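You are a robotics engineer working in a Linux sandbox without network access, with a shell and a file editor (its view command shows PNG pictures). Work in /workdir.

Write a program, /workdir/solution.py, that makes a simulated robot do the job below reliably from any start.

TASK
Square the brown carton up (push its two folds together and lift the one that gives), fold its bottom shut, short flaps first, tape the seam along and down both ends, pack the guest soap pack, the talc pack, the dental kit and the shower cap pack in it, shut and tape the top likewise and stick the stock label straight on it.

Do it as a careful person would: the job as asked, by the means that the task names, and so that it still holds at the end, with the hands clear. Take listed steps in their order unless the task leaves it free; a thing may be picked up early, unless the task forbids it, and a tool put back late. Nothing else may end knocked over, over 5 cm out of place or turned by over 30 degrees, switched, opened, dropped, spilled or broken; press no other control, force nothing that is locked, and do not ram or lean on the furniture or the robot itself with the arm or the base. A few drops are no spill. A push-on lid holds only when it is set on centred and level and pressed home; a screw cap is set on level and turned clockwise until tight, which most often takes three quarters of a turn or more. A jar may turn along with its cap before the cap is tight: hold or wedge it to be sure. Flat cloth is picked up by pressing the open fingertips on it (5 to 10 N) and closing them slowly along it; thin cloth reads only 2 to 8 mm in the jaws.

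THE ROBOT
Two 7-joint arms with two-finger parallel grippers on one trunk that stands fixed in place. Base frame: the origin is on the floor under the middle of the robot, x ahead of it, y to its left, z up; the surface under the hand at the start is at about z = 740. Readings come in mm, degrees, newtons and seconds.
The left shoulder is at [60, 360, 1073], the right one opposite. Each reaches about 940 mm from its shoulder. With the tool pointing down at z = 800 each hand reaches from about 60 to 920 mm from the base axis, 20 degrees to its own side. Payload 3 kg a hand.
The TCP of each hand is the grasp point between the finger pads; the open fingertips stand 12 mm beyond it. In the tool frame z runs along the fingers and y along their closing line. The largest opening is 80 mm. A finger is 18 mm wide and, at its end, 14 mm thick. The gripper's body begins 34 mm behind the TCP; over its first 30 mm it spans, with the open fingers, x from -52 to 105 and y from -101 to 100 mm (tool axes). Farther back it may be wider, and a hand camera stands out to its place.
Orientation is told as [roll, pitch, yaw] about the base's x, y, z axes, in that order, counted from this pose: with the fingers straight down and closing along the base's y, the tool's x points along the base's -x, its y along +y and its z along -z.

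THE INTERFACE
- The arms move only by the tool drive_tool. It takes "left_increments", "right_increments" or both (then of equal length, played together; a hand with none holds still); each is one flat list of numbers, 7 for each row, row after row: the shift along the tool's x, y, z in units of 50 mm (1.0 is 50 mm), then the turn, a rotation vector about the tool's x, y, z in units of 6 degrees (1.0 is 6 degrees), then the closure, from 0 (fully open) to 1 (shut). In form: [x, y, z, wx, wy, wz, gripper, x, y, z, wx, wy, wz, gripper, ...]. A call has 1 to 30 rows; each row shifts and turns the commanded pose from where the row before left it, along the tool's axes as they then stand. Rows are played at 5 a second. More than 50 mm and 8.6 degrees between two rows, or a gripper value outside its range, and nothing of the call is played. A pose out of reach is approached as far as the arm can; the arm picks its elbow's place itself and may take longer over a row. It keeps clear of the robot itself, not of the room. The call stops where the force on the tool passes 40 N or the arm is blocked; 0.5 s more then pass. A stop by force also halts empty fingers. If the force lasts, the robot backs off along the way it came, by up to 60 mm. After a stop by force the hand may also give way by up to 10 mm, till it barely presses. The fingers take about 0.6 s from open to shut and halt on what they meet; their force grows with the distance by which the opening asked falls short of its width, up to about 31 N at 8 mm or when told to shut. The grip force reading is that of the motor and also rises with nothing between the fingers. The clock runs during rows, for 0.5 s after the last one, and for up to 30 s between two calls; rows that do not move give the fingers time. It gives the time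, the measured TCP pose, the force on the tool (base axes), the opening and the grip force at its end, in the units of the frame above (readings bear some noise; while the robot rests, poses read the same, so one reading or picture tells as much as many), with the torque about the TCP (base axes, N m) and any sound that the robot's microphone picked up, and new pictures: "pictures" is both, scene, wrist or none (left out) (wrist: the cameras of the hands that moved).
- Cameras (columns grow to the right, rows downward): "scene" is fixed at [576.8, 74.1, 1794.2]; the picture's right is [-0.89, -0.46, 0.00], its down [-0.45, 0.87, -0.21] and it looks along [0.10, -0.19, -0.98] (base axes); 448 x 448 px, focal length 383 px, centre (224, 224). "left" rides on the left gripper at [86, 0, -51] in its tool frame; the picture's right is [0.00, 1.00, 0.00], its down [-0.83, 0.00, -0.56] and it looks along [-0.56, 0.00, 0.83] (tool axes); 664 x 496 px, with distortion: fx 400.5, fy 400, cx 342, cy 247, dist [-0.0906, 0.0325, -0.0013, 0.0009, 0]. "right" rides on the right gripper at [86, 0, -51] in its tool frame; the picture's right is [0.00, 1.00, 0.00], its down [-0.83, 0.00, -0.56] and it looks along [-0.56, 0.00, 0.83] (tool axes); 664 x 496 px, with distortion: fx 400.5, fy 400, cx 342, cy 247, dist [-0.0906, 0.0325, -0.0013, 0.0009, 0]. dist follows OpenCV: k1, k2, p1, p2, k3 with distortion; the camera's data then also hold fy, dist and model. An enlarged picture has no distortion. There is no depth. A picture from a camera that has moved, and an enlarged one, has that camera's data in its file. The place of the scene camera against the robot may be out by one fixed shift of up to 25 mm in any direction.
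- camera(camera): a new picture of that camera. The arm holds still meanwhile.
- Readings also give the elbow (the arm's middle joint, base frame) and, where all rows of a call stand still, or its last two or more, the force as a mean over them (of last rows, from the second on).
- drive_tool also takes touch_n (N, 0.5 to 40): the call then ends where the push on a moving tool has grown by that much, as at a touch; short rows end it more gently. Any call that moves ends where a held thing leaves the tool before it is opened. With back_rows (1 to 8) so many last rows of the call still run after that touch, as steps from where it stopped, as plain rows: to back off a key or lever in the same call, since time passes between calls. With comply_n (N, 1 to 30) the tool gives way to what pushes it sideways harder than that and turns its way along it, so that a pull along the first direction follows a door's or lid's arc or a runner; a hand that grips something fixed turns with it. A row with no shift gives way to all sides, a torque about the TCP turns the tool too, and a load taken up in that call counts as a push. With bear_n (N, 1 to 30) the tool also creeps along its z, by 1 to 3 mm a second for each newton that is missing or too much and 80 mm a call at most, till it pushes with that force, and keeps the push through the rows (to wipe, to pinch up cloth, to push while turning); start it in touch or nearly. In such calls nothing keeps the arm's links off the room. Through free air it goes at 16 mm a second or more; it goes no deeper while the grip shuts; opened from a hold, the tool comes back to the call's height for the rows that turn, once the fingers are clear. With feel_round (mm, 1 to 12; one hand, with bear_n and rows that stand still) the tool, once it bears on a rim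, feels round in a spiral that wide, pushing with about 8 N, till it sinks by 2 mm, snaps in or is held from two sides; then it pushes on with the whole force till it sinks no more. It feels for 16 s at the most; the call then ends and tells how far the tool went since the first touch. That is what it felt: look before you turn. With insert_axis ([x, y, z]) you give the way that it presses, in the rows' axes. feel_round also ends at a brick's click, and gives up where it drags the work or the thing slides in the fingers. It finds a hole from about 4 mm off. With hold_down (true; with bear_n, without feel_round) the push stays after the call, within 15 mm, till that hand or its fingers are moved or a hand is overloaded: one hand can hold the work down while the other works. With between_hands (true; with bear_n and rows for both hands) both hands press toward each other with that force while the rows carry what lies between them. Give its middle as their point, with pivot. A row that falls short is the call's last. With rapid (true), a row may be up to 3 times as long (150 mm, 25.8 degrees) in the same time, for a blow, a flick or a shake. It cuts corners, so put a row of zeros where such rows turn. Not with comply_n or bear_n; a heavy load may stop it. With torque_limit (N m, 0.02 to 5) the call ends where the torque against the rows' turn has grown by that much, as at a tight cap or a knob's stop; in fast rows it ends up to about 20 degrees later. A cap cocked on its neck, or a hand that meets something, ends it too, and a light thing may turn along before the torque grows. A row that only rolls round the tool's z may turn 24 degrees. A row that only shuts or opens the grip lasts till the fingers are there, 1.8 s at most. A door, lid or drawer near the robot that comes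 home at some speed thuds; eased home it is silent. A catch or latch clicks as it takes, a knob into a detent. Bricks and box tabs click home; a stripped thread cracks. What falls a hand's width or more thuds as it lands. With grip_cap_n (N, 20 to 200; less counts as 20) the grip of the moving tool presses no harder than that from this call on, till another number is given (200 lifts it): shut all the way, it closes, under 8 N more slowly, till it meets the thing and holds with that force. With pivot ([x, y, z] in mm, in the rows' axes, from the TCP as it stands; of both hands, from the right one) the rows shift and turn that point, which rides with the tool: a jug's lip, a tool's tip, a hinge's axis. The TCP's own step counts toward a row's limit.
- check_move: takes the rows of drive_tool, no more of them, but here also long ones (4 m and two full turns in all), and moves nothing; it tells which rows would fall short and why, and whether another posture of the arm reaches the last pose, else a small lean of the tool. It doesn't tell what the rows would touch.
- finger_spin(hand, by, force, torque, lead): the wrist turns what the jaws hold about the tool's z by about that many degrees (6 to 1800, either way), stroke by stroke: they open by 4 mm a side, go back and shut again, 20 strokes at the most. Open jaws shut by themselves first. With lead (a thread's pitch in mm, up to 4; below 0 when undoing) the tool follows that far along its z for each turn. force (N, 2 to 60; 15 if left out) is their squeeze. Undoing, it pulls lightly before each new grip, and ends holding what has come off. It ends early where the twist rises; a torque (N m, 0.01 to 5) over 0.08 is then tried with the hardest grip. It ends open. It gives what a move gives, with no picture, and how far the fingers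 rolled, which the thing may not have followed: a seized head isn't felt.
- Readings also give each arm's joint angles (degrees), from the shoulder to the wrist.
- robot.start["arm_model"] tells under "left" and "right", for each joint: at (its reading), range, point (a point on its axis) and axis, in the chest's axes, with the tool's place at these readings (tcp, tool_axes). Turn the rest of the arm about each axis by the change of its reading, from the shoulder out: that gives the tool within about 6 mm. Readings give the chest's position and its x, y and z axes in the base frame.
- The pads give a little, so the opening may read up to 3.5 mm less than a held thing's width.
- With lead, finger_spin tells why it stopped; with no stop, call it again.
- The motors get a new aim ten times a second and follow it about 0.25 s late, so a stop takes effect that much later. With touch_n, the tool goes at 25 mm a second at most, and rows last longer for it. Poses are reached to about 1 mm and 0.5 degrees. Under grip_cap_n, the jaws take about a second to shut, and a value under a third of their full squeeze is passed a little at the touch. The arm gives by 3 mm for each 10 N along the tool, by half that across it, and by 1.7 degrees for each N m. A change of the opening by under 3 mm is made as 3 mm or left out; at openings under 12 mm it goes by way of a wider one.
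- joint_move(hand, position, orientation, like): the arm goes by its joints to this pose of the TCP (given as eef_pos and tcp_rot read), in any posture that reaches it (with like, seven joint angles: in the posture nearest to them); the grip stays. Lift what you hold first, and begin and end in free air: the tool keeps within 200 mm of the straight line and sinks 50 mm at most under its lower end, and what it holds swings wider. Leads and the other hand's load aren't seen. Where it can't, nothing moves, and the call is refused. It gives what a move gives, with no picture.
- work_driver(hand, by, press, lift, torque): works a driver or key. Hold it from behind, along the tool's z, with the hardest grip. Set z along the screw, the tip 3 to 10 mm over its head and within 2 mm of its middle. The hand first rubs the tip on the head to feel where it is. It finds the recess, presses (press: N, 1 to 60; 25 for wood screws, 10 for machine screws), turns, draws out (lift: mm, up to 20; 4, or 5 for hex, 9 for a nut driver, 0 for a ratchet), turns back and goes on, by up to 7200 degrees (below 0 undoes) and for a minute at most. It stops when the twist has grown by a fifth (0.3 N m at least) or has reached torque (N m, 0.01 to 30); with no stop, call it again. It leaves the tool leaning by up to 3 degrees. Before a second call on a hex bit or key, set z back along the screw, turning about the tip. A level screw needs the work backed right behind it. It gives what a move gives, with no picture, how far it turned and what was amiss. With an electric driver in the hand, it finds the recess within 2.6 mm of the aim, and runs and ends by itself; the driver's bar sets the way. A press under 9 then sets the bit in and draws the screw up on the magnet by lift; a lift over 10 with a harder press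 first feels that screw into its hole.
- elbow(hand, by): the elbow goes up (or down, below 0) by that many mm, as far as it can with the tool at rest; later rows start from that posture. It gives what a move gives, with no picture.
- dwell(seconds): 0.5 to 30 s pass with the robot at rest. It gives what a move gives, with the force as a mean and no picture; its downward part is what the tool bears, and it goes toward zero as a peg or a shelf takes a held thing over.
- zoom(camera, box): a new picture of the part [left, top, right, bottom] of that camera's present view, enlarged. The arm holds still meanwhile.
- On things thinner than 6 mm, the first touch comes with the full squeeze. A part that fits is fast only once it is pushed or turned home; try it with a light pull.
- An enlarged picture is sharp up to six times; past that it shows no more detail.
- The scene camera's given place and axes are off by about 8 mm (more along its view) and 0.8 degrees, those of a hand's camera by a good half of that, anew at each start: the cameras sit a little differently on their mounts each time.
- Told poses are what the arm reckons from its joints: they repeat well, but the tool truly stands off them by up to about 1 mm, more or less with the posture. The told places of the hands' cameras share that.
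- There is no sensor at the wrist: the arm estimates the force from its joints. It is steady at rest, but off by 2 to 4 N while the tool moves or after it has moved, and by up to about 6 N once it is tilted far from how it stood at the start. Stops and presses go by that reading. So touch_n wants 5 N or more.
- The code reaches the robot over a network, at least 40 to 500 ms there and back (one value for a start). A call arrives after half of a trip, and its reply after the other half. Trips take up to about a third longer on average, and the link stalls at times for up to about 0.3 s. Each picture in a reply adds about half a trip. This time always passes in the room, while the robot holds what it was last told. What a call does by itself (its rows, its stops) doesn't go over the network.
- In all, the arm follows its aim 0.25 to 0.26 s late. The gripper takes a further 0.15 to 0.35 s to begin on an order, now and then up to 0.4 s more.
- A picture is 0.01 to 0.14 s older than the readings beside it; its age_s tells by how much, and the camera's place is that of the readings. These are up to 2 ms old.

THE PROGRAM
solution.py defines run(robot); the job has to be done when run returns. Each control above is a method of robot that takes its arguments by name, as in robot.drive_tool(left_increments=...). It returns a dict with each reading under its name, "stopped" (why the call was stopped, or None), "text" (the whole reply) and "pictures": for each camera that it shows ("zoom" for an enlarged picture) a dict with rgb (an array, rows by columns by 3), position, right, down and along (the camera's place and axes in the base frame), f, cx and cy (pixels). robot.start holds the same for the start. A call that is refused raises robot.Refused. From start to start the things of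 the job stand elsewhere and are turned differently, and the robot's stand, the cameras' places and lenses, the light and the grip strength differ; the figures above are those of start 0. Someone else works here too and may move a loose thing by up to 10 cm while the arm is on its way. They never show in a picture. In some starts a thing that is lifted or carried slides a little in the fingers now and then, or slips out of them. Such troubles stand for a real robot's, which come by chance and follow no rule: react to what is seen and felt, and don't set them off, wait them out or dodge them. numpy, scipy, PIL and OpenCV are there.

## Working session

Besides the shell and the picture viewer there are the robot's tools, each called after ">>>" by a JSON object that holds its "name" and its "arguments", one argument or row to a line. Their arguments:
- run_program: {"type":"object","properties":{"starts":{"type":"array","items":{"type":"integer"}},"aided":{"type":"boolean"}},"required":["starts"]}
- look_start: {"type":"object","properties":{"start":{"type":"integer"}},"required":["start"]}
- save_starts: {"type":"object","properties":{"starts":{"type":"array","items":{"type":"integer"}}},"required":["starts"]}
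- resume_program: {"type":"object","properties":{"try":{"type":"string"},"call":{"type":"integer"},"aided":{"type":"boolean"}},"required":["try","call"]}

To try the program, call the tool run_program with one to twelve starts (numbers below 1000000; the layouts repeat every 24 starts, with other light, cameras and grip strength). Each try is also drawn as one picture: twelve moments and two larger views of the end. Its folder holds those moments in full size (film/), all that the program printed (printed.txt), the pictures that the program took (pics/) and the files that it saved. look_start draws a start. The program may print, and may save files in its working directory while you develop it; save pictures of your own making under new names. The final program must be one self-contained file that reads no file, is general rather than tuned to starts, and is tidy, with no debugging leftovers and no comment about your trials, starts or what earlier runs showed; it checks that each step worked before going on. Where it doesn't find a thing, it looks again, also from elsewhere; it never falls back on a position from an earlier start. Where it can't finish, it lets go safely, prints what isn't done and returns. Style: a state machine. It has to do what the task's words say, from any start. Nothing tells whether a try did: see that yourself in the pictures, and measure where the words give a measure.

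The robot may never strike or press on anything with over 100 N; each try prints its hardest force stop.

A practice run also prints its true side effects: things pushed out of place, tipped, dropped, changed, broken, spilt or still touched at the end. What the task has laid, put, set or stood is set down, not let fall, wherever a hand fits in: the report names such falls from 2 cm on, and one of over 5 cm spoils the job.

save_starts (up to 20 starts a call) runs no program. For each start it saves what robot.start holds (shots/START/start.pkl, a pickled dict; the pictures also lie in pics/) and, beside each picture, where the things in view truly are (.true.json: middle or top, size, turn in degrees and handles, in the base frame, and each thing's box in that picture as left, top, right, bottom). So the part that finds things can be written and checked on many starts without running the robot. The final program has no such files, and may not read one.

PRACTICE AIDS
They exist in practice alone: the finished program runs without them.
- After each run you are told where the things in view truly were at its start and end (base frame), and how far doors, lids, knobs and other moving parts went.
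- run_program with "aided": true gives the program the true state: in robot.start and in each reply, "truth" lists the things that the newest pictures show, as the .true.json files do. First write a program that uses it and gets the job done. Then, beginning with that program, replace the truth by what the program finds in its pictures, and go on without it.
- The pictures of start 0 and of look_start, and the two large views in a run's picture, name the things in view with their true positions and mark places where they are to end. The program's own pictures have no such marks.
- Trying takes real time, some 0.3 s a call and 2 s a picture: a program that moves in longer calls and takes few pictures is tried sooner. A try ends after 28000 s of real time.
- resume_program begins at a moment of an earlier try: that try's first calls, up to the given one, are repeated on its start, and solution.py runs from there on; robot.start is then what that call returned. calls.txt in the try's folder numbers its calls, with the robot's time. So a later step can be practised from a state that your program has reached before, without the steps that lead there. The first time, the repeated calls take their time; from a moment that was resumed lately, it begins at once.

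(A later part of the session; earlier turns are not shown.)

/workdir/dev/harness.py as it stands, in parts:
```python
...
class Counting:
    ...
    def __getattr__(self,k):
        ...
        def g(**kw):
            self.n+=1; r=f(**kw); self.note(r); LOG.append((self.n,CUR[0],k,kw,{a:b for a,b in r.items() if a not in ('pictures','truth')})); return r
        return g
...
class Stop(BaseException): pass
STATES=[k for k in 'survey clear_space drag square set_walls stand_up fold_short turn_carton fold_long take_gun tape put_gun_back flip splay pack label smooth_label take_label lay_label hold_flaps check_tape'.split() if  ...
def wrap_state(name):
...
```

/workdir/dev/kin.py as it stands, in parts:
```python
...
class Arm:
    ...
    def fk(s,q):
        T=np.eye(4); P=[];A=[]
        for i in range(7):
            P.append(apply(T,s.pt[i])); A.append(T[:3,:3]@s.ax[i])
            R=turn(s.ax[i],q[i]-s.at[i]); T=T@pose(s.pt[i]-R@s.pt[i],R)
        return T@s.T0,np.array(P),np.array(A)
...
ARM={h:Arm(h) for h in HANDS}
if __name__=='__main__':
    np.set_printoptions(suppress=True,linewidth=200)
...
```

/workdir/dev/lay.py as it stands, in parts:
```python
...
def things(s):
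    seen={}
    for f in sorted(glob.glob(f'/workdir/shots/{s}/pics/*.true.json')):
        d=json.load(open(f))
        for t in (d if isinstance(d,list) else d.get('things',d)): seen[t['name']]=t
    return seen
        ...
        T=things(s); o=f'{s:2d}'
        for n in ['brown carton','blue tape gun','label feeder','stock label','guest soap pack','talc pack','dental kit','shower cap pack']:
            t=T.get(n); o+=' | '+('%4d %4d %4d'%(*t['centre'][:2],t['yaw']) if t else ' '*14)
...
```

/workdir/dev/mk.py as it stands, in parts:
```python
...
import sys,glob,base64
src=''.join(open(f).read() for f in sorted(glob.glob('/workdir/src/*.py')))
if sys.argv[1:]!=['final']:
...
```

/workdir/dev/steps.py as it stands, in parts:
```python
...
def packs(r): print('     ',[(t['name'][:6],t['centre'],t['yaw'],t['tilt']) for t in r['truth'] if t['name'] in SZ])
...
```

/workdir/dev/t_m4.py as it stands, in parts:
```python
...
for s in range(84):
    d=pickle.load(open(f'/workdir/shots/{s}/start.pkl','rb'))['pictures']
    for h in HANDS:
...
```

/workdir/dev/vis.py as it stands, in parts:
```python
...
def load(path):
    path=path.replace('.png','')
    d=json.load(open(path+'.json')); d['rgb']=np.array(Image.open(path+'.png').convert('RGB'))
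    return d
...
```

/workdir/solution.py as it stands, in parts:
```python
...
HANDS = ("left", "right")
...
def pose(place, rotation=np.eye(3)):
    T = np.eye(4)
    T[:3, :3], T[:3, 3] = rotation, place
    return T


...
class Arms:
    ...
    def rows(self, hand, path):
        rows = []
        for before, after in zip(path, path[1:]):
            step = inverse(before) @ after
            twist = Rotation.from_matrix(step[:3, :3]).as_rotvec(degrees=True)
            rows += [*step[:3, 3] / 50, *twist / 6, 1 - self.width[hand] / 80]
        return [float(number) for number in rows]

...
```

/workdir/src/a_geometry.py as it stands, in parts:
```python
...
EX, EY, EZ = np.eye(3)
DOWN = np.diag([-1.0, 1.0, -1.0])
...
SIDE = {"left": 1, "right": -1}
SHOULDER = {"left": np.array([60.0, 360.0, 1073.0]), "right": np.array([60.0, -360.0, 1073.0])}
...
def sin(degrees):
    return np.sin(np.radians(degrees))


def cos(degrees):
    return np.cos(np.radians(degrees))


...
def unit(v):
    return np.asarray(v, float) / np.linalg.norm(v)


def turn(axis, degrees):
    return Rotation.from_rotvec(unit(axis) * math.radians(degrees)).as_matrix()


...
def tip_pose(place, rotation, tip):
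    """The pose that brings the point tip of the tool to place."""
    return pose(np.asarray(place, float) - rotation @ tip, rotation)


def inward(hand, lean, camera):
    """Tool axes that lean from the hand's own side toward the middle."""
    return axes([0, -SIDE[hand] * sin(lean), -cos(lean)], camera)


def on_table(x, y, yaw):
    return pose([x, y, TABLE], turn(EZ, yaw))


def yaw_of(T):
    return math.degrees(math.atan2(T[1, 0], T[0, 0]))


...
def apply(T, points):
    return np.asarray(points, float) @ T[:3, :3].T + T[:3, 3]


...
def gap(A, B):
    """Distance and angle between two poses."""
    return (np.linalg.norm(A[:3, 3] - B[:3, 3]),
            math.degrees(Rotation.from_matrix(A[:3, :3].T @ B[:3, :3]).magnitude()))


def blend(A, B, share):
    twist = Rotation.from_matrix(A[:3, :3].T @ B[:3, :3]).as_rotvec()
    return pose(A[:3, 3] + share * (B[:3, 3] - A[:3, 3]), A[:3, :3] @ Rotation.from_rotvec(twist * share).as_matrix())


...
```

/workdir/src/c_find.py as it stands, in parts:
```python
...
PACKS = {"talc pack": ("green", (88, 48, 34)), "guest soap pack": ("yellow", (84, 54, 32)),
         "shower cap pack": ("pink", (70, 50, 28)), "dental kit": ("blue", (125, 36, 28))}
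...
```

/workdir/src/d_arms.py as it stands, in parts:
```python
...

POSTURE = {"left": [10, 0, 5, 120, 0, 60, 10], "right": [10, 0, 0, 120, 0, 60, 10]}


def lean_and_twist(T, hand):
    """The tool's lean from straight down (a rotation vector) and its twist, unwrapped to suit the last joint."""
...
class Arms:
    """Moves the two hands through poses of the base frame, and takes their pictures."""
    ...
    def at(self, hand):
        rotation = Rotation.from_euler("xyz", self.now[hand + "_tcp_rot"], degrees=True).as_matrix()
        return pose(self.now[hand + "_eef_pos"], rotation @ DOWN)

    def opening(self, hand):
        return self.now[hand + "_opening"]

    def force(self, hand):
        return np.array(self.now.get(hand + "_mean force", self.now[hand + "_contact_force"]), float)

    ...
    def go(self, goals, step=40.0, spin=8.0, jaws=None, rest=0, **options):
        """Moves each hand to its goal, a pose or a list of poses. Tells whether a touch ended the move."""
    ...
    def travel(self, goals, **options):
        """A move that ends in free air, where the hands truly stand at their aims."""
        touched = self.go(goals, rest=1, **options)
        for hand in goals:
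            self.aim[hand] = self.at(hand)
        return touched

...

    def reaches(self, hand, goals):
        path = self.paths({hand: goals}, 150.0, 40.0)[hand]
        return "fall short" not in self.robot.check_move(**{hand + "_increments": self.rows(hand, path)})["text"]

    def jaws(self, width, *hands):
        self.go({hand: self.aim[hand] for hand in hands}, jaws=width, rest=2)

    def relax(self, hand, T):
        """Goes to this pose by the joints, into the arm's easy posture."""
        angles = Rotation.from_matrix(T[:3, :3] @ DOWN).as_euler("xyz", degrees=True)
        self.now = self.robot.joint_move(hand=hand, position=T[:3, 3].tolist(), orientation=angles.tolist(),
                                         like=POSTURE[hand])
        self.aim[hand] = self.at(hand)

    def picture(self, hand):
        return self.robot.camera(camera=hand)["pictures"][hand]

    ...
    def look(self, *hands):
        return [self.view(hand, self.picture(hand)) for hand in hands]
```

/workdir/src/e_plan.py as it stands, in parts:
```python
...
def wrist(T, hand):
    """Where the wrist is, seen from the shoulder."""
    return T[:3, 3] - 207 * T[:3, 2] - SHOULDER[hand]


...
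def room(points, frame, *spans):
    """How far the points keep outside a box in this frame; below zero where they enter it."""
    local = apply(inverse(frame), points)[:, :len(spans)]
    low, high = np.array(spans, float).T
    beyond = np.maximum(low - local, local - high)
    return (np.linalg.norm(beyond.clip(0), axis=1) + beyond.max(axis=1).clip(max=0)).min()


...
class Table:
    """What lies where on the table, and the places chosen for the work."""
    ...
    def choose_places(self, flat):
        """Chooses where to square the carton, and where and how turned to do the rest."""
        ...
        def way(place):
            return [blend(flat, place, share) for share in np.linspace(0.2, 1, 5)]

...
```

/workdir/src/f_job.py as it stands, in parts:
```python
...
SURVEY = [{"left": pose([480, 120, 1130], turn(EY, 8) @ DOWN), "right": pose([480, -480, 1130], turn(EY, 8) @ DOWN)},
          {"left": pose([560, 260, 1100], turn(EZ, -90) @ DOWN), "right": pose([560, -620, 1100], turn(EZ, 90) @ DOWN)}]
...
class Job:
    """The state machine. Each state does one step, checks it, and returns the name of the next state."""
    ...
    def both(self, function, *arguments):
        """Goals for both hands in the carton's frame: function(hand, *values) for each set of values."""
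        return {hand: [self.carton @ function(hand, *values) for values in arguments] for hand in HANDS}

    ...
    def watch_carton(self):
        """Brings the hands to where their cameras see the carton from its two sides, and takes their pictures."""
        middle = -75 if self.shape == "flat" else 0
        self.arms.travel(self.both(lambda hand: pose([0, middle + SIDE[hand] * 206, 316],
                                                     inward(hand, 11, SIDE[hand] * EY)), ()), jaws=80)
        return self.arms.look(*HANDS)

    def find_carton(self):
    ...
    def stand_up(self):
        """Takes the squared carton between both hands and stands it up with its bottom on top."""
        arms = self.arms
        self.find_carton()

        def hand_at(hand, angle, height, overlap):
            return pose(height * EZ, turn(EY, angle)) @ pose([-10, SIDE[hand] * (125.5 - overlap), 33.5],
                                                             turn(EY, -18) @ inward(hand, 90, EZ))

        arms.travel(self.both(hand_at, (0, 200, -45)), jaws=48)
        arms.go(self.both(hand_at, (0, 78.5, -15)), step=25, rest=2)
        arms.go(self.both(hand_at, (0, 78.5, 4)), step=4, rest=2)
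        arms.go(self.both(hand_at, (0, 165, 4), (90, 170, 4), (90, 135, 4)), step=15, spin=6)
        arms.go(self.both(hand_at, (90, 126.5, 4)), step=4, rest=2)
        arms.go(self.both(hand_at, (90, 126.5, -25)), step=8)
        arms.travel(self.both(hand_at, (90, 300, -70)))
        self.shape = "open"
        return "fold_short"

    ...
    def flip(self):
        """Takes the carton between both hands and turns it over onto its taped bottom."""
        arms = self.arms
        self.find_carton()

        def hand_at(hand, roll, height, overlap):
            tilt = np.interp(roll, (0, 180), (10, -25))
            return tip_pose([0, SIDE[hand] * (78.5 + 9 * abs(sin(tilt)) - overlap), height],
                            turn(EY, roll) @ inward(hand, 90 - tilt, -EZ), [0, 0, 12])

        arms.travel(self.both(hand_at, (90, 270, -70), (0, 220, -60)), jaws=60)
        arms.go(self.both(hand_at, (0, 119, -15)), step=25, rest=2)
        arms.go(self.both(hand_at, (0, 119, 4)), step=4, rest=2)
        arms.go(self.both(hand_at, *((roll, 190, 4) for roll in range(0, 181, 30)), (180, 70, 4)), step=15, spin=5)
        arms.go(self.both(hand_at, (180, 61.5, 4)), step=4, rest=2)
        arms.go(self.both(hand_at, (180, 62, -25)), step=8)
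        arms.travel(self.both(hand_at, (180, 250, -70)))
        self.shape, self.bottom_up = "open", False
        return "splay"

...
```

```bash
cd /workdir; stat -c '%y %n' runs/07[01]*/solution.py runs/07[01]*/film.png runs/071*/state_0.pkl runs/071*/log.pkl | cut -c12-19,36-; cd dev; cat > k3.py <<'E'
from kin import *
np.set_printoptions(suppress=True,linewidth=200,precision=2)
s,L=pickle.load(open('/workdir/runs/071_start22/log.pkl','rb'))
def jac(A,q):
    T,P,Ax=A.fk(q); return T,np.r_[np.cross(Ax,T[:3,3]-P).T/1000,Ax.T]
for h in HANDS:
    A=ARM[h]; rows=[]
    for n,st,k,kw,r in L:
        if k=='drive_tool' and h+'_increments' in kw:
            q=np.array(r[h+'_joint angles']); T,J=jac(A,q); nv=np.linalg.svd(J)[2][-1]
            rows.append(np.r_[nv*np.radians(q),nv])
    M=np.array(rows); U,S,V=np.linalg.svd(M,full_matrices=False); print(h,len(M),S)
    # unit weights
    b=M[:,:7].sum(1); x=np.linalg.lstsq(M[:,7:],b,rcond=None)[0]; print(' rest',np.degrees(x),'resid',np.degrees(np.std(M[:,7:]@x-b)), np.degrees(np.std(M[:,7:]@np.radians(A.at)-b)))
    # replay with pure least-norm
    q=np.array(s[h+'_joint angles']); errs=[]
    for n,st,k,kw,r in L:
        if k=='drive_tool' and h+'_increments' in kw:
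            R=np.array(kw[h+'_increments']).reshape(-1,7); G=A.fk(q)[0]; q1=np.array(r[h+'_joint angles']); G1=A.fk(q1)[0]; Gs=[]
            for row in R:
                G=G@pose(row[:3]*50,Rot.from_rotvec(row[3:6]*6,degrees=True).as_matrix()); Gs.append(G)
            for G in Gs+[G1]:
                for it in range(3):
                    T,J=jac(A,q); e=np.r_[(G[:3,3]-T[:3,3])/1000,Rot.from_matrix(G[:3,:3]@T[:3,:3].T).as_rotvec()]
                    q=q+np.degrees(np.linalg.pinv(J)@e)
            nv=np.linalg.svd(jac(A,q1)[1])[2][-1]; nv*=np.sign(nv[2])
            errs.append((n,st[:5],len(R),round(float(nv@(q1-q)),1),round(float(nv@(np.array(s[h+'_joint angles'])-q1))))); q=q1
    print([e for e in errs if abs(e[3])>2.5][:40]); print(np.std([e[3] for e in errs]))
E
python3 k3.py
```

```text
22:23:07 runs/070_start0/solution.py
22:23:06 runs/070_start13/solution.py
22:23:07 runs/070_start16/solution.py
22:37:16 runs/071_start22/solution.py
00:00:00 runs/070_start0/film.png
00:00:00 runs/070_start13/film.png
00:00:00 runs/070_start16/film.png
00:00:00 runs/071_start22/film.png
22:37:17 runs/071_start22/state_0.pkl
23:03:13 runs/071_start22/log.pkl
left 227 [16.14  6.09  5.51  4.1   2.76  1.8   1.43  1.12  0.93  0.53  0.39  0.3   0.21  0.05]
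 rest [102.67  99.66 122.48 120.86  15.43  83.41 -16.51] resid 13.678832959602452 36.7992199779502
[(54, 'squar', 6, -4.0, 9), (105, 'fold_', 13, 2.6, -52), (121, 'fold_', 3, 2.8, -42), (171, 'flip', 7, -25.3, 36), (172, 'flip', 7, -14.0, 47), (173, 'flip', 30, -35.2, -47), (210, 'pack', 21, -3.3, -75), (211, 'pack', 5, 3.1, -77), (221, 'pack', 17, 6.6, -71), (226, 'pack', 18, 3.2, -69), (250, 'pack', 13, 2.6, -55), (294, 'fold_', 13, 3.1, -33), (348, 'take_', 10, 2.8, -31), (380, 'smoot', 30, 4.4, -95)]
3.2352307736399193
right 183 [13.8   4.57  3.69  1.84  1.37  1.09  1.03  0.56  0.35  0.24  0.15  0.08  0.05  0.01]
 rest [ 37.75 197.91   6.21 242.34 113.79  20.07 120.72] resid 7.93532860965549 39.175220636417734
[(54, 'squar', 6, -5.1, 42), (70, 'set_w', 8, -4.1, 40), (86, 'fold_', 30, 3.2, 25), (92, 'fold_', 23, -5.8, 43), (105, 'fold_', 13, -6.9, 53), (112, 'fold_', 10, -2.8, 55), (148, 'tape', 24, -4.3, 15), (166, 'put_g', 8, 3.9, 38), (170, 'flip', 29, -3.8, 51), (178, 'splay', 25, 4.3, 25), (181, 'splay', 5, -4.2, 34), (188, 'turn_', 8, -3.5, 36), (199, 'splay', 13, -2.7, 46), (220, 'pack', 5, -4.4, 32), (287, 'fold_', 5, -3.3, 38), (307, 'take_', 11, 3.3, 36), (340, 'put_g', 22, -3.0, 26)]
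1.5758088651179354
```

```bash
cd /workdir/dev; cat lay.py; cat > dry.py <<'E'
# kinematic dry run of the whole job on the true layouts
import sys,pickle,time,glob,os
from kin import ARM
exec(''.join(open(f).read() for f in sorted(glob.glob('/workdir/src/*.py'))))
from lay import things
np.set_printoptions(precision=0,suppress=True,linewidth=220)
GUNS={0:(741,-596,-2),1:(634,-586,10),2:(662,-717,29),3:(772,-629,24),5:(673,-612,-2),7:(744,-641,9),8:(736,-637,10),9:(733,-623,10),10:(811,-558,35),11:(684,-636,10),16:(545,-591,10)}
FRONT={0:517,1:420,2:418,3:517,4:367,5:468,6:467,7:518,8:517,9:517,10:517,11:468,12:517,13:420,14:468,15:468,16:320,17:517,18:567,19:418,20:468,21:517,22:468,23:517}
def fk(A,q):
    R=np.eye(3); t=np.zeros(3); P=np.empty((7,3)); X=np.empty((7,3))
    for i in range(7):
        P[i]=R@A.pt[i]+t; X[i]=R@A.ax[i]; a=math.radians(q[i]-A.at[i]); K=A.K[i]
        Q=np.eye(3)+math.sin(a)*K+(1-math.cos(a))*A.K2[i]; R=R@Q; t=P[i]-R@A.pt[i]
    return pose(t,R)@A.T0,P,X
for A in ARM.values():
    A.K=[np.array([[0,-z,y],[z,0,-x],[-y,x,0]]) for x,y,z in A.ax]; A.K2=[k@k for k in A.K]
def jac(T,P,X): return np.r_[np.cross(X,T[:3,3]-P).T/300,X.T]
def ik(A,q,G,n=8):
    for it in range(n):
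        T,P,X=fk(A,q); D=G[:3,:3]@T[:3,:3].T
        e=np.r_[(G[:3,3]-T[:3,3])/300,np.array([D[2,1]-D[1,2],D[0,2]-D[2,0],D[1,0]-D[0,1]])/2]
        if e@e<1e-5: break
        J=jac(T,P,X); w=np.ones(7)
        for _ in range(3):
            dq=np.degrees(w*(J.T@np.linalg.solve((J*w)@J.T+2e-4*np.eye(6),e)))
            bad=((q+dq<A.rng[:,0])&(q<=A.rng[:,0]+1e-6)|(q+dq>A.rng[:,1])&(q>=A.rng[:,1]-1e-6))&(w>0)
            if not bad.any(): break
            w[bad]=0
        dq*=min(1,15/max(abs(dq).max(),1e-9)); q=np.clip(q+dq,A.rng[:,0],A.rng[:,1])
    T,P,X=fk(A,q)
    return q,T,P,X
def body(T,P):
    pts=[P[0],P[2],P[3],P[4],P[6]+60*-T[:3,2]]
    c=np.vstack([np.linspace(a,b,6) for a,b in zip(pts,pts[1:])]); r=np.full(len(c),85.)
    hs=apply(T,[[0,y,-60] for y in (-75,-25,25,75)]+[[90,0,-55],[0,0,-120],[0,-40,-10],[0,40,-10]])
    return np.vstack([c,hs]),np.r_[r,[32]*5,55,15,15]
class Fake:
    Refused=RuntimeError
    def __init__(s,st):
        s.q={h:np.array(st[h+'_joint angles']) for h in HANDS}; s.G={h:fk(ARM[h],s.q[h])[0] for h in HANDS}; s.state=''; s.rec=[]; s.open={h:80 for h in HANDS}
        s.B={h:body(*fk(ARM[h],s.q[h])[:2]) for h in HANDS}; s.start={**st,**s.reply()}; s.n=0
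    def reply(s):
        r={'stopped':None,'text':'','heard':'rip snap click'}
        for h in HANDS:
            r[h+'_eef_pos']=s.G[h][:3,3]; r[h+'_tcp_rot']=Rotation.from_matrix(s.G[h][:3,:3]@DOWN).as_euler('xyz',degrees=True); r[h+'_contact_force']=np.zeros(3)
            r[h+'_opening']=s.open[h]; r[h+'_joint angles']=s.q[h]; r[h+'_elbow']=fk(ARM[h],s.q[h])[1][3]
        return r
    def step(s,h,G):
        A=ARM[h]; q0=s.q[h]; q,T,P,X=ik(A,q0,G); s.q[h]=q; s.G[h]=G; s.B[h]=body(T,P)
        (a,ra),(b,rb)=s.B['left'],s.B['right']; d=(np.linalg.norm(a[:,None]-b,axis=2)-ra[:,None]-rb).min()
        m=np.minimum(q-A.rng[:,0],A.rng[:,1]-q); g=gap(T,G)
        s.rec.append(dict(state=s.state,n=s.n,h=h,q=q,m=m,err=g[0]+3*g[1],d=d,sv=np.linalg.svd(jac(T,P,X))[1][-1],dq=abs(q-q0).max(),P=P,T=T))
    def drive_tool(s,**kw):
        s.n+=1; R={h:np.array(kw[h+'_increments']).reshape(-1,7) for h in HANDS if h+'_increments' in kw}
        for k in range(len(next(iter(R.values())))):
            for h,rows in R.items():
                row=rows[k]; s.open[h]=80*(1-row[6]) if row[6]<1 else s.held()
                if abs(row[:6]).max()>1e-9: s.step(h,s.G[h]@pose(row[:3]*50,Rotation.from_rotvec(row[3:6]*6,degrees=True).as_matrix()))
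        return s.reply()
    def joint_move(s,hand,position,orientation,like):
        G=pose(position,Rotation.from_euler('xyz',orientation,degrees=True).as_matrix()@DOWN); A=ARM[hand]; q=np.array(like,float); T=fk(A,q)[0]
        for k in range(1,9): q=ik(A,q,blend(T,G,k/8))[0]
        for k in range(30):
            T,P,X=fk(A,q); nv=np.linalg.svd(jac(T,P,X))[2][-1]; q=ik(A,q+np.clip(nv@(like-q),-5,5)*nv,G)[0]
        s.n+=1; s.q[hand]=q; s.step(hand,G); return s.reply()
    def elbow(s,hand,by):
        A=ARM[hand]; q=s.q[hand]; G=s.G[hand]; z=fk(A,q)[1][3,2]+by
        for k in range(60):
            T,P,X=fk(A,q); nv=np.linalg.svd(jac(T,P,X))[2][-1]
            c=[ik(A,q+d*nv,G)[0] for d in (-3,0,3)]; i=np.argmin([abs(fk(A,x)[1][3,2]-z) for x in c]); q=c[i]
            if i==1: break
        s.n+=1; s.q[hand]=q; s.step(hand,G); return s.reply()
    def dwell(s,seconds): return s.reply()
Arms.look=lambda self,*h: []
def fit(views,model,guesses,*a,**o): return guesses[0],1.0
def _press(self,hand,way,toward,force,stiffness,start,end,idle=None):
    self.go({hand:way(start)},step=5); d=end-7; self.go({hand:way(d)},step=5); return d
Arms.press=_press
def layout(s):
    T=things(s); c=T['brown carton']; flat=on_table(*c['centre'][:2],c['yaw']+90)
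    tb=Table(FRONT[s],T['stock label']['centre'][1]+400 if 0 else 445)
    g=T.get('blue tape gun'); tb.gun=on_table(*g['centre'][:2],g['yaw']) if g else on_table(*GUNS.get(s,(FRONT[s]+220,c['centre'][1]-400,10)))
    tb.feeder=on_table(*T['stock label']['centre'][:2],T['stock label']['yaw']+90)
    tb.packs={n:(on_table(*T[n]['centre'][:2],T[n]['yaw']),PACKS[n][1]) for n in PACKS}
    tb.left_end=LEFT.get(s,445)
    return tb,flat
LEFT={}
def dry(s,W=None,first='clear_space',last='done'):
    st=pickle.load(open(f'/workdir/shots/{s}/start.pkl','rb')); F=Fake({k:v for k,v in st.items() if k!='pictures'}); job=Job(F)
    job.table,job.carton=layout(s); job.table.choose_places(job.carton)
    if W is not None: job.table.work_place=on_table(*W)
    name=['']
    def held(): return {'turn_carton':3,'take_gun':22,'tape':22,'put_gun_back':22}.get(F.state) or (job.table.packs[name[0]][1][1]-1.5 if name[0] in job.table.packs else 0)
    F.held=held; tp=job.take_pack
    def take(n,*a): name[0]=n; return tp(n,*a)
    job.take_pack=take
    for k in ('check','confirm','expect'): setattr(job,k,lambda *a,**o: True)
    F.state='survey'
    for p in SURVEY: job.arms.travel(p)
    state=first
    try:
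        while state!=last: F.state=state; F.top=not job.bottom_up; k=len(F.rec); state=getattr(job,state)(); [r.update(top=F.top) for r in F.rec[k:]]
    except Trouble as e: print('TROUBLE',F.state,e)
    return job,F
def report(F,lim=8,sv=.07,dist=45):
    out=[]; key=lambda r:(r['state']+('2' if r.get('top') else ''),r['h'])
    G={}
    for r in F.rec: G.setdefault(key(r),[]).append(r)
    for (st,h),rs in G.items():
        o=''; m=np.min([r['m'] for r in rs],axis=0); e=max(r['err'] for r in rs); d=min(r['d'] for r in rs); v=min(r['sv'] for r in rs)
        if e>3: o+=f' E{e:.0f}'
        for j in np.where(m<lim)[0]: o+=f" j{j+1}{'+' if min(rs,key=lambda r:r['m'][j])['q'][j]>ARM[h].rng[j].mean() else '-'}{m[j]:.0f}"
        if v<sv: o+=f' sv{100*v:.0f}'
        if d<dist: o+=f' d{d:.0f}'
        if o: out.append(f'{st[:7]}{st[-1] if st[-1]=="2" else ""}:{h[0].upper()}{o}')
    return ' | '.join(out)
def one(s):
    job,F=dry(s); t=job.table
    return f'{s} Q{t.squaring_place[:2,3]} W{t.work_place[:2,3]}{yaw_of(t.work_place):.0f} '+report(F)
if __name__=='__main__':
    from multiprocessing import Pool
    with Pool(2) as p:
        for o in p.imap(one,list(map(int,sys.argv[1:])) or range(24)): print(o,flush=True)
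E
time python3 dry.py 22 0 13 16
```

```text
import json,glob,numpy as np
def things(s):
    seen={}
    for f in sorted(glob.glob(f'/workdir/shots/{s}/pics/*.true.json')):
        d=json.load(open(f))
        for t in (d if isinstance(d,list) else d.get('things',d)): seen[t['name']]=t
    return seen
if __name__=='__main__':
    for s in range(24):
        T=things(s); o=f'{s:2d}'
        for n in ['brown carton','blue tape gun','label feeder','stock label','guest soap pack','talc pack','dental kit','shower cap pack']:
            t=T.get(n); o+=' | '+('%4d %4d %4d'%(*t['centre'][:2],t['yaw']) if t else ' '*14)
        print(o)
22 Q[ 578. -100.] W[ 638. -170.]5 stand_u:L j7+3 | stand_u:R j7+6 | take_gu:R d34 | tape:R d3 | tape:L d7 | flip:L j2+0 | splay22:L d43 | splay22:R d41 | tape22:R d3 | tape22:L d7 | lay_lab2:L d-5 | lay_lab2:R d-3 | smooth_2:L d41
0 Q[ 657. -170.] W[ 667. -140.]0 stand_u:L j7+0 | stand_u:R E28 j7+0 | fold_sh:L j7+6 | fold_sh:R j7+6 | tape:R d3 | tape:L d7 | splay22:L d43 | splay22:R d42 | tape22:R d3 | tape22:L d7 | lay_lab2:L d-4 | lay_lab2:R d-3 | smooth_2:L d41
13 Q[ 530. -210.] W[ 560. -250.]15 stand_u:R j7+2 | take_gu:R j3-6 | tape:R d3 | tape:L d8 | flip:L E24 j2+0 j6-0 | splay22:L d42 | splay22:R d40 | turn_ca2:L E210 j4-0 | pack22:L E370 j2+0 j4-0 sv1 | fold_sh2:L E207 j2+1 j4-0 | fold_lo2:L E288 j2+1 j4-0 d-22 | fold_lo2:R d-23 | take_gu2:R j3-6 | tape22:R d-26 | tape22:L E257 j2+0 j4-0 d-56 | take_la2:L E263 j2+0 j4-0 | lay_lab2:L E172 j2+7 j4-0 d-56 | lay_lab2:R d-49 | smooth_2:L E175 j4-0 d1 | smooth_2:R d9
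16 Q[ 450. -170.] W[ 480. -260.]25 fold_sh:L sv7 | fold_lo:L sv6 d17 | fold_lo:R d15 | take_gu:R d3 | tape:R d-5 | tape:L d7 | flip:L E151 j2+0 j6-0 j7-0 sv5 | splay22:L E20 j3+2 j6-0 j7-0 sv6 d31 | splay22:R d23 | turn_ca2:L j3+0 | pack22:L j3+0 | fold_sh2:L j3+3 | fold_lo2:L d-11 | fold_lo2:R d-13 | take_gu2:R d-36 | tape22:R d-15 | tape22:L d4 | lay_lab2:L j3+1 d-4 | lay_lab2:R d-3 | smooth_2:L j3+0 d40<string>:471: UserWarning: Gimbal lock detected. Setting third angle to zero since it is not possible to uniquely determine all angles.
<string>:471: UserWarning: Gimbal lock detected. Setting third angle to zero since it is not possible to uniquely determine all angles.

real	0m14.704s
user	0m27.556s
sys	0m0.195s
```

```bash
cd /workdir/dev; sed -i 's/^from lay import things/from lay import things\nimport warnings; warnings.simplefilter("ignore")/' dry.py; cat > d2.py <<'E'
from dry import *
s=int(sys.argv[1]); job,F=dry(s); want=sys.argv[2].split(',')
last={}
for r in F.rec:
    if r['state']+('2' if r.get('top') else '') in want: last.setdefault(r['n'],{}).setdefault(r['h'],[]).append(r)
for n,d in last.items():
    print(n,*[f"{rs[-1]['state'][:6]} {h[0]} {rs[-1]['q'].round().astype(int)} el{rs[-1]['P'][3].round().astype(int)} m{min(r['m'].min() for r in rs):.0f} d{min(r['d'] for r in rs):.0f} e{max(r['err'] for r in rs):.0f}" for h,rs in d.items()])
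E
python3 d2.py 22 stand_up,flip; grep -n "elbow" /workdir/dev/e*.py /workdir/dev/steps.py | head -5
```

```text
52 stand_ l [-49  13  76 118  -3  54 -62] el[ 180  376 1376] m46 d252 e0 stand_ r [ 30  -4 -27 126  11  58 -92] el[ 122 -368 1394] m47 d260 e0
53 stand_ l [-52  51  69 127  69  47  17] el[ 285  521 1247] m45 d301 e1 stand_ r [ 14  27 -30 124  85 108  12] el[ 271 -351 1322] m47 d300 e1
54 stand_ l [-40  66  58 118  66  44   7] el[ 340  503 1161] m33 d277 e0 stand_ r [ 13  44 -25 118  91 108   2] el[ 333 -333 1250] m51 d271 e1
55 stand_ l [-38  67  58 117  68  42   6] el[ 347  493 1155] m32 d237 e0 stand_ r [ 14  43 -24 119  92 106   2] el[ 331 -326 1252] m55 d233 e0
56 stand_ l [-31  59  53 111  72  50 101] el[ 348  458 1192] m15 d233 e1 stand_ r [ 14  42 -23 113  93 106  99] el[ 329 -329 1256] m17 d233 e0
57 stand_ l [-31  60  53 110  72  50 101] el[ 350  458 1186] m18 d233 e0 stand_ r [ 13  43 -23 112  94 106  99] el[ 333 -329 1250] m20 d233 e0
58 stand_ l [-34  59  52 112  70  52 102] el[ 343  472 1193] m17 d240 e0 stand_ r [ 11  44 -25 111  92 108  98] el[ 336 -340 1246] m21 d247 e0
59 stand_ l [-50  36  65 120  74  60 116] el[ 256  477 1306] m3 d302 e0 stand_ r [ 12  24 -31 116  85 110 113] el[ 258 -363 1333] m6 d309 e0
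119 flip l [-28  29  64 103 -20  58 -43] el[ 257  379 1333] m53 d304 e1 flip r [  16   11  -21  108   16   65 -108] el[ 197 -353 1369] m66 d296 e0
120 flip l [-45  93  80 118 -22  11 -78] el[ 341  524 1041] m6 d292 e1 flip r [  -4   36  -15  101   74  103 -141] el[ 308 -397 1282] m63 d292 e1
121 flip l [-35  99  75 109  -7   9 -98] el[ 358  473 1002] m0 d213 e0 flip r [  -1   46  -12  100   77   97 -148] el[ 342 -383 1237] m53 d203 e1
122 flip l [-32  99  75 107  -5   8 -99] el[ 364  456 1003] m0 d169 e0 flip r [   0   45  -11  102   78   95 -148] el[ 340 -376 1240] m54 d165 e0
123 flip l [-32  97  87 110  50  -4 -41] el[ 369  458 1031] m0 d163 e1 flip r [  1  34 -13 112  88  96 -40] el[ 305 -374 1288] m56 d163 e0
124 flip l [-12  65  53  99  64  17  44] el[ 374  357 1162] m2 d138 e1 flip r [  8  45 -16 103  76  83  31] el[ 339 -345 1242] m54 d138 e0
125 flip l [-11  66  53  98  63  17  43] el[ 376  356 1156] m33 d138 e0 flip r [  8  46 -16 103  76  83  31] el[ 342 -345 1236] m53 d138 e0
126 flip l [-16  64  53 102  64  18  41] el[ 373  378 1165] m33 d145 e0 flip r [  6  47 -17 101  74  85  30] el[ 345 -357 1232] m52 d152 e0
127 flip l [-29  37  61 115  64  29  59] el[ 289  403 1302] m40 d208 e0 flip r [  5  28 -23 103  66  95  43] el[ 277 -374 1316] m57 d214 e0
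/workdir/dev/e11.py:3:    J=lambda t: print(t,a.now['left_joint angles'],a.now['right_joint angles'],a.now['left_elbow'],a.now['right_elbow'])
```

```bash
cd /workdir; python3 - <<'E'
p='dev/dry.py'; s=open(p).read()
s=s.replace("d=(np.linalg.norm(a[:,None]-b,axis=2)-ra[:,None]-rb).min()","D=np.linalg.norm(a[:,None]-b,axis=2)-ra[:,None]-rb; D[24:,24:]=999; d=D.min()")
open(p,'w').write(s)
p='src/d_arms.py'; s=open(p).read()
a=s.index("    def reaches(self"); b=s.index("    def jaws(self"); s=s[:a]+s[b:]
a=s.index("    def relax(self"); b=s.index("    def picture(self")
s=s[:a]+'''    def lift_elbows(self, *hands):
        """Takes up the elbows where they have sunk, which leaves the joints the most room."""
        for hand in hands:
            line = unit(wrist(self.aim[hand], hand))
            out = self.now[hand + "_elbow"] - SHOULDER[hand]
            if abs(unit(np.cross(EZ, line)) @ out) > 60:
                self.now = self.robot.elbow(hand=hand, by=300)

'''+s[b:]
s=s.replace('''POSTURE = {"left": [10, 0, 5, 120, 0, 60, 10], "right": [10, 0, 0, 120, 0, 60, 10]}


''','')
open(p,'w').write(s)
p='src/f_job.py'; s=open(p).read()
s=s.replace('''jaws=80)
        return self.arms.look(*HANDS)''','''jaws=80)
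        self.arms.lift_elbows(*HANDS)
        return self.arms.look(*HANDS)''')
s=s.replace('''(0, 220, -60)), jaws=60)
''','''(0, 220, -60)), jaws=60)
        arms.lift_elbows(*HANDS)
''')
s=s.replace("arms.travel(self.both(hand_at, (90, 300, -70)))","arms.travel(self.both(hand_at, (60, 300, -70)))")
open(p,'w').write(s)
E
cd dev; time python3 dry.py
```

```text
0 Q[ 657. -170.] W[ 667. -140.]0 tape:R d3 | tape:L d7 | splay22:L d43 | splay22:R d42 | tape22:R d3 | tape22:L d7 | lay_lab2:L d29 | lay_lab2:R d34 | smooth_2:L d41
1 Q[ 540. -170.] W[ 560. -250.]15 fold_lo:L d41 | fold_lo:R d41 | take_gu:R d-77 | tape:R d-42 | tape:L d-0 | flip:L j5+0 | splay22:L E115 j5+0 j6-0 j7-7 d41 | splay22:R d37 | turn_ca2:L E289 j5+0 j6-0 j7-0 sv3 | pack22:L sv2 | tape22:R d3 | tape22:L d8 | lay_lab2:L d-22 | lay_lab2:R d-11 | smooth_2:L d41
2 Q[ 568. -270.] W[ 538. -280.]15 take_gu:R d-8 | tape:R d-17 | tape:L d8 | flip:L j5+5 | splay22:L E533 j5+0 j6-0 j7-0 sv5 d38 | splay22:R d34 | turn_ca2:L E546 j5+0 j6-0 j7-0 sv3 | pack22:L E495 j5+0 j6-0 j7-0 sv1 | take_gu2:R d29 | tape22:R d3 | tape22:L d8 | lay_lab2:L d-34 | lay_lab2:R d-23 | smooth_2:L d35
3 Q[ 627. -250.] W[ 647. -160.]5 turn_ca:L sv3 | tape:R E415 j2+0 j4-0 sv1 d5 | tape:L d22 | put_gun:R E226 j2+1 j4-0 | flip:R E192 j2+0 j4-0 j5+0 | splay22:R E192 j4-0 | turn_ca2:R E180 j4-0 | pack22:R E173 j4-0 | fold_sh2:R E193 j2+5 j4-0 | fold_lo2:R E178 j2+8 j4-0 | take_gu2:R E98 j2+1 j4-0 | tape22:R E403 j2+0 j4-0 j5+0 d19 | tape22:L d28 | put_gun2:R E286 j2+0 j4-0 j5+0 | take_la2:L sv5 | take_la2:R E140 j4-0 | lay_lab2:L d21 | lay_lab2:R E117 j2+6 j4-0 d20 | smooth_2:R E140 j4-0
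4 Q[ 487. -170.] W[ 497. -270.]30 stand_u:L j3+-10 | fold_sh:L j3+0 | turn_ca:L j3+0 | fold_lo:L j3+2 d31 | fold_lo:R d32 | take_gu:R d-15 | tape:R d-24 | tape:L j3+0 d-0 | flip:L E161 j3+0 j6-0 j7-0 sv3 | splay22:L E209 j3+0 j5-0 j6-0 j7+0 sv2 | turn_ca2:L E209 j3+0 j5-0 j6-0 j7+0 | pack22:L E216 j3+0 j5-0 j6-0 j7+0 sv5 | fold_sh2:L j3+1 | fold_lo2:L d19 | fold_lo2:R d17 | take_gu2:R d-7 | tape22:R d2 | tape22:L j3+0 d7 | take_la2:L j3+0 j7-0 | lay_lab2:L d-50 | lay_lab2:R d-52 | smooth_2:L d-42 | smooth_2:R d-14
5 Q[ 588. -200.] W[ 598. -220.]20 take_gu:R d-29 | tape:R d-61 | tape:L d-5 | flip:L E32 j2+0 j6--0 | splay22:L d35 | splay22:R d29 | take_gu2:R d35 | tape22:R d-38 | tape22:L d8 | lay_lab2:L d-54 | lay_lab2:R d-43 | smooth_2:L d27
6 Q[ 607. -100.] W[ 637. -170.]5 take_gu:R d34 | tape:R d3 | tape:L d7 | splay22:L d43 | splay22:R d41 | tape22:R d3 | tape22:L d7 | lay_lab2:L d-2 | lay_lab2:R d9 | smooth_2:L d41
7 Q[ 638. -170.] W[ 638. -170.]5 tape:R d3 | tape:L d7 | splay22:L d43 | splay22:R d41 | tape22:R d3 | tape22:L d7 | lay_lab2:L d4 | lay_lab2:R d14 | smooth_2:L d41
8 Q[ 637. -170.] W[ 637. -170.]5 clear_s:L E12 sv0 | tape:R d3 | tape:L d7 | splay22:L d43 | splay22:R d41 | tape22:R d3 | tape22:L d7 | lay_lab2:L d3 | lay_lab2:R d13 | smooth_2:L d41
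9 Q[ 657. -190.] W[ 667. -140.]0 stand_u:L j7+7 | tape:R d3 | tape:L d7 | splay22:L d43 | splay22:R d42 | tape22:R d3 | tape22:L d7 | lay_lab2:L d28 | lay_lab2:R d33 | smooth_2:L d41
10 Q[ 657. -170.] W[ 647. -160.]5 drag:R E19 sv6 | tape:R E17 sv1 d3 | tape:L d7 | splay22:L d43 | splay22:R d42 | tape22:R E403 j2+0 j4-0 j5+0 sv0 d18 | tape22:L d28 | put_gun2:R E285 j2+0 j4-0 j5+0 | take_la2:R E140 j4-0 | lay_lab2:L d21 | lay_lab2:R E117 j2+6 j4-0 d20 | smooth_2:R E140 j4-0
11 Q[ 588. -200.] W[ 608. -200.]10 take_gu:R d36 | tape:R d-9 | tape:L d7 | flip:L j2+0 j5+0 | splay22:L E127 j5+0 j6-0 j7-0 | splay22:R d44 | turn_ca2:L E429 j5+0 j6-0 j7-0 sv3 | tape22:R d3 | tape22:L d7 | lay_lab2:L d-30 | lay_lab2:R d-17 | smooth_2:L d41
12 Q[ 637. -220.] W[ 637. -180.]5 drag:R E22 | tape:R d3 | tape:L d7 | splay22:L d43 | splay22:R d41 | tape22:R d3 | tape22:L d7 | lay_lab2:L d0 | lay_lab2:R d11 | smooth_2:L d41
13 Q[ 530. -210.] W[ 560. -250.]15 take_gu:R d38 | tape:R d-9 | tape:L d8 | flip:L E24 j2+0 j6--0 | splay22:L d38 | splay22:R d32 | pack22:L E23 j1+0 j7-0 sv2 | tape22:R d3 | tape22:L d8 | lay_lab2:L d-24 | lay_lab2:R d-13 | smooth_2:L d41
14 Q[ 588. -170.] W[ 608. -200.]10 tape:R d3 | tape:L d8 | splay22:L d42 | splay22:R d39 | tape22:R d3 | tape22:L d7 | lay_lab2:L d-14 | lay_lab2:R d-3 | smooth_2:L d41
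15 Q[ 608. -220.] W[ 608. -200.]10 tape:R d-3 | tape:L d7 | flip:L j2+0 j5+0 | splay22:L E127 j5+0 j6-0 j7-0 | turn_ca2:L E429 j5+0 j6-0 j7-0 sv3 | tape22:R d3 | tape22:L d7 | lay_lab2:L d-23 | lay_lab2:R d-11 | smooth_2:L d41
16 Q[ 450. -170.] W[ 480. -260.]25 take_gu:R d8 | tape:R d-6 | tape:L d8 | flip:L E282 j2+0 j3+-13 j5+0 j7-0 sv6 | splay22:L E141 j1+-7 j2+0 j7-0 | turn_ca2:L j1+6 | fold_lo2:L sv6 | tape22:R d3 | tape22:L d8 | take_la2:L E113 j6-0 j7+0 sv4 | lay_lab2:L E188 j6-0 j7+0 d22 | lay_lab2:R d29 | smooth_2:L E418 j6-0 j7+0 sv3 d25
17 Q[ 637. -170.] W[ 637. -170.]5 tape:R d3 | tape:L d7 | splay22:L d43 | splay22:R d41 | pack22:L sv3 | tape22:R d3 | tape22:L d7 | lay_lab2:L d3 | lay_lab2:R d13 | smooth_2:L d41
18 Q[ 677. -240.] W[ 677. -160.]-5 drag:L E42 j4-0 sv5 | square:L E50 j2+0 j4-0 | set_wal:L E110 j2+0 j4-0 | stand_u:L E167 j2+0 j4-0 j7+0 | stand_u:R j7+5 | fold_sh:L E121 j2+7 j3+0 j4-0 j7+0 | turn_ca:L E63 j4-0 sv6 | tape:R sv6 d3 | tape:L d7 | splay22:L d43 | splay22:R d42 | pack22:L sv4 | tape22:R d3 | tape22:L d7 | take_la2:L E16 j4-0 sv0 | lay_lab2:L E187 j2+4 j4-0 d-114 | lay_lab2:R d-115 | smooth_2:L E173 j4-0 sv2 d-16
19 Q[ 548. -170.] W[ 558. -250.]15 take_gu:R d-59 | tape:R d-37 | tape:L d2 | splay22:L E115 j5+0 j6-0 j7-8 d40 | splay22:R d36 | turn_ca2:L E247 j5+0 j6-0 j7-0 sv1 | pack22:L sv5 | tape22:R d3 | tape22:L d8 | lay_lab2:L d-23 | lay_lab2:R d-13 | smooth_2:L d41
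20 Q[ 578. -180.] W[ 608. -200.]10 drag:L E14 sv6 | tape:R d-0 | tape:L d7 | flip:L j2+0 j5+0 | splay22:L E127 j5+0 j6-0 j7-0 | turn_ca2:L E429 j5+0 j6-0 j7-0 sv3 | tape22:R d3 | tape22:L d7 | take_la2:L E25 j6-0 sv4 | lay_lab2:L d-21 | lay_lab2:R d-9 | smooth_2:L d41
21 Q[ 647. -240.] W[ 627. -190.]10 clear_s:L E13 sv1 | stand_u:L j7+8 | turn_ca:L E7 sv2 | tape:R E4 sv1 d3 | tape:L d7 | splay22:L d42 | splay22:R d40 | tape22:R d3 | tape22:L d7 | lay_lab2:L d-10 | lay_lab2:R d1 | smooth_2:L d41
22 Q[ 578. -100.] W[ 638. -170.]5 take_gu:R d35 | tape:R d3 | tape:L d7 | splay22:L d43 | splay22:R d41 | tape22:R d3 | tape22:L d7 | lay_lab2:L d-4 | lay_lab2:R d7 | smooth_2:L d41
23 Q[ 627. -130.] W[ 657. -120.]0 tape:R d3 | tape:L d7 | splay22:L d43 | splay22:R d42 | tape22:R d3 | tape22:L d7 | lay_lab2:L d34 | lay_lab2:R d39 | smooth_2:L d41
real	1m23.821s
user	2m41.195s
sys	0m0.284s
```

```bash
cd /workdir/dev; cat > d3.py <<'E'
from dry import *
def swivel(P,h):
    u=unit(P[4]-P[0]); up=unit(EZ-u*u[2]); side=np.cross(up,u)*SIDE[h]; e=P[3]-P[0]
    return math.degrees(math.atan2(e@side,e@up))   # + outward
def family(h,G,seeds=40):
    A=ARM[h]; rs=np.random.RandomState(0); out={}
    for k in range(seeds):
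        q=A.rng[:,0]+rs.rand(7)*(A.rng[:,1]-A.rng[:,0]); q[:4]=[rs.uniform(-40,80),rs.uniform(10,70),rs.uniform(-80,80),110]
        T=fk(A,q)[0]
        for s in (.25,.5,.75,1,1): q,T1,P,X=ik(A,q,blend(T,G,s),12)
        if gap(T1,G)[0]>2 or gap(T1,G)[1]>1 or q[3]<30: continue
        for d in (1,-1):
            p=q.copy(); prev=None
            for i in range(40):
                T1,P,X=fk(A,p); nv=np.linalg.svd(jac(T1,P,X))[2][-1]; nv=nv*d if prev is None else nv*np.sign(nv@prev); prev=nv
                p2,T1,P,X=ik(A,p+8*nv,G)
                if gap(T1,G)[0]>2 or np.minimum(p2-A.rng[:,0],A.rng[:,1]-p2).min()<1: break
                p=p2; sw=swivel(P,h)
                if abs(sw)<110 and p[1]>-20 and abs(p[2])<130: out.setdefault((int(round(sw/15)*15),int(p[5]>0)),p)
    return out
def run_path(h,q,path):
    A=ARM[h]; m=99; v=9; e=0; G0=fk(A,q)[0]; worst=0
    for G in path:
        d,a=gap(G0,G); n=int(max(d/20,a/6))+1
        for i in range(n):
            g=blend(G0,G,(i+1)/n); q0=q; q,T,P,X=ik(A,q,g); mm=np.minimum(q-A.rng[:,0],A.rng[:,1]-q)
            if mm.min()<m: m=mm.min(); worst=mm.argmin()+1
            e=max(e,gap(T,g)[0]+3*gap(T,g)[1])
        G0=G
    return m,worst,e,q,P
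if __name__=='__main__':
  def hand_at(hand, roll, height, overlap):
    tilt = np.interp(roll, (0, 180), (10, -25))
    return tip_pose([0, SIDE[hand] * (78.5 + 9 * abs(sin(tilt)) - overlap), height], turn(EY, roll) @ inward(hand, 90 - tilt, -EZ), [0, 0, 12])
  for W in [(667,-140,0),(608,-200,10),(560,-250,15),(598,-220,20),(480,-260,25),(497,-270,30)]:
    C=on_table(*W); h='left'
    path=[C@hand_at(h,*a) for a in [(0,119,-15),(0,119,4),*[(r,190,4) for r in range(0,181,30)],(180,61,4),(180,62,-25),(180,250,-70)]]
    print(W)
    for key,q in sorted(family(h,C@hand_at(h,0,220,-60),12).items(),key=lambda kv:kv[0][::-1]):
        m,w,e,q1,P=run_path(h,q,path)
        if e<5 and m>3: print('  ',key,q.round().astype(int),f'm{m:.0f} j{w}',q1.round().astype(int),f'sw{swivel(P,h):.0f}',P[3].round())
E
python3 d3.py
```

```text
(667, -140, 0)
   (-75, 1) [  73   77  -77  108  151  117 -114] m7 j5 [ 64  43 -59 104 106  87  57] sw-36 [ 231.  168. 1275.]
   (-60, 1) [  69   64  -69  106  137  110 -122] m20 j5 [ 58  37 -50 104 100  81  55] sw-28 [ 237.  194. 1292.]
   (-45, 1) [  59   49  -54  105  121   98 -130] m34 j5 [ 48  32 -37 104  94  74  55] sw-19 [ 246.  226. 1306.]
   (-30, 1) [  48   41  -39  104  112   89 -133] m40 j5 [ 39  29 -26 104  90  70  55] sw-12 [ 253.  249. 1312.]
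   (-15, 1) [  30   36  -17  103  102   79 -136] m47 j2 [ 25  27  -8 104  84  64  55] sw-4 [ 262.  280. 1317.]
   (0, 1) [   7   35   11  103   91   68 -137] m46 j2 [  6  28  14 104  76  56  56] sw6 [ 274.  318. 1316.]
   (15, 1) [   2   36   16  103   88   65 -137] m45 j2 [  2  28  18 104  74  55  57] sw8 [ 276.  325. 1315.]
   (30, 1) [ -15   41   38  103   78   55 -136] m42 j2 [ -9  31  32 105  68  50  58] sw16 [ 285.  352. 1310.]
   (45, 1) [ -29   52   56  104   63   43 -131] m33 j2 [-16  33  41 105  64  46  60] sw21 [ 291.  371. 1303.]
   (60, 1) [ -36   61   67  106   49   35 -125] m25 j2 [-20  35  45 106  61  44  61] sw24 [ 295.  382. 1299.]
   (75, 1) [ -41   74   75  108   26   27 -112] m13 j2 [-23  37  50 106  57  42  62] sw27 [ 299.  394. 1293.]
(608, -200, 10)
   (-60, 1) [  92   58  -72  125  146   95 -123] m8 j5 [ 66  20 -39 120 107  55  51] sw-13 [ 176.  226. 1347.]
   (-45, 1) [  85   44  -63  123  136   86 -131] m17 j5 [ 58  18 -29 120 105  52  51] sw-9 [ 184.  240. 1351.]
   (-30, 1) [  74   34  -50  122  128   78 -137] m20 j5 [ 48  17 -19 120 103  49  50] sw-6 [ 192.  253. 1352.]
   (-15, 1) [  49   25  -23  121  120   67 -144] m25 j5 [ 28  16   2 120 100  44  49] sw1 [ 206.  278. 1353.]
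   (0, 1) [  23   24    5  120  115   59 -148] m29 j5 [  0  19  33 119  95  36  48] sw10 [ 229.  315. 1349.]
   (15, 1) [   8   25   22  119  112   53 -150] m33 j5 [-21  28  58 119  88  26  47] sw23 [ 259.  361. 1332.]
(560, -250, 15)
   (-45, 1) [ 102   45  -67  129  148   77 -130] m4 j5 [ 61  14 -21 124 118  38  45] sw-5 [ 159.  243. 1362.]
   (-30, 1) [  87   30  -51  127  140   67 -141] m6 j5 [ 49  13  -8 124 117  36  44] sw-2 [ 168.  254. 1362.]
   (-15, 1) [  61   21  -25  126  135   59 -149] m9 j5 [ 27  13  15 123 116  32  41] sw3 [ 185.  272. 1362.]
   (0, 1) [  29   20    9  125  131   52 -156] m12 j5 [-24  40  75 117 117   5  16] sw39 [ 295.  378. 1299.]
   (15, 1) [  13   22   26  124  130   47 -160] m8 j5 [-26  55  77 107 156  -6 -36] sw54 [ 339.  406. 1237.]
(598, -220, 20)
   (-30, 1) [  85   30  -52  128  142   66 -141] m4 j5 [ 45  13  -7 124 120  34  42] sw-2 [ 173.  260. 1363.]
   (-15, 1) [  60   21  -26  126  137   58 -150] m6 j5 [ 23  13  16 123 119  30  40] sw4 [ 189.  279. 1362.]
   (0, 1) [  28   20    8  125  134   51 -157] m9 j5 [-27  41  74 115 126   4   8] sw39 [ 294.  390. 1299.]
(480, -260, 25)
(497, -270, 30)
```

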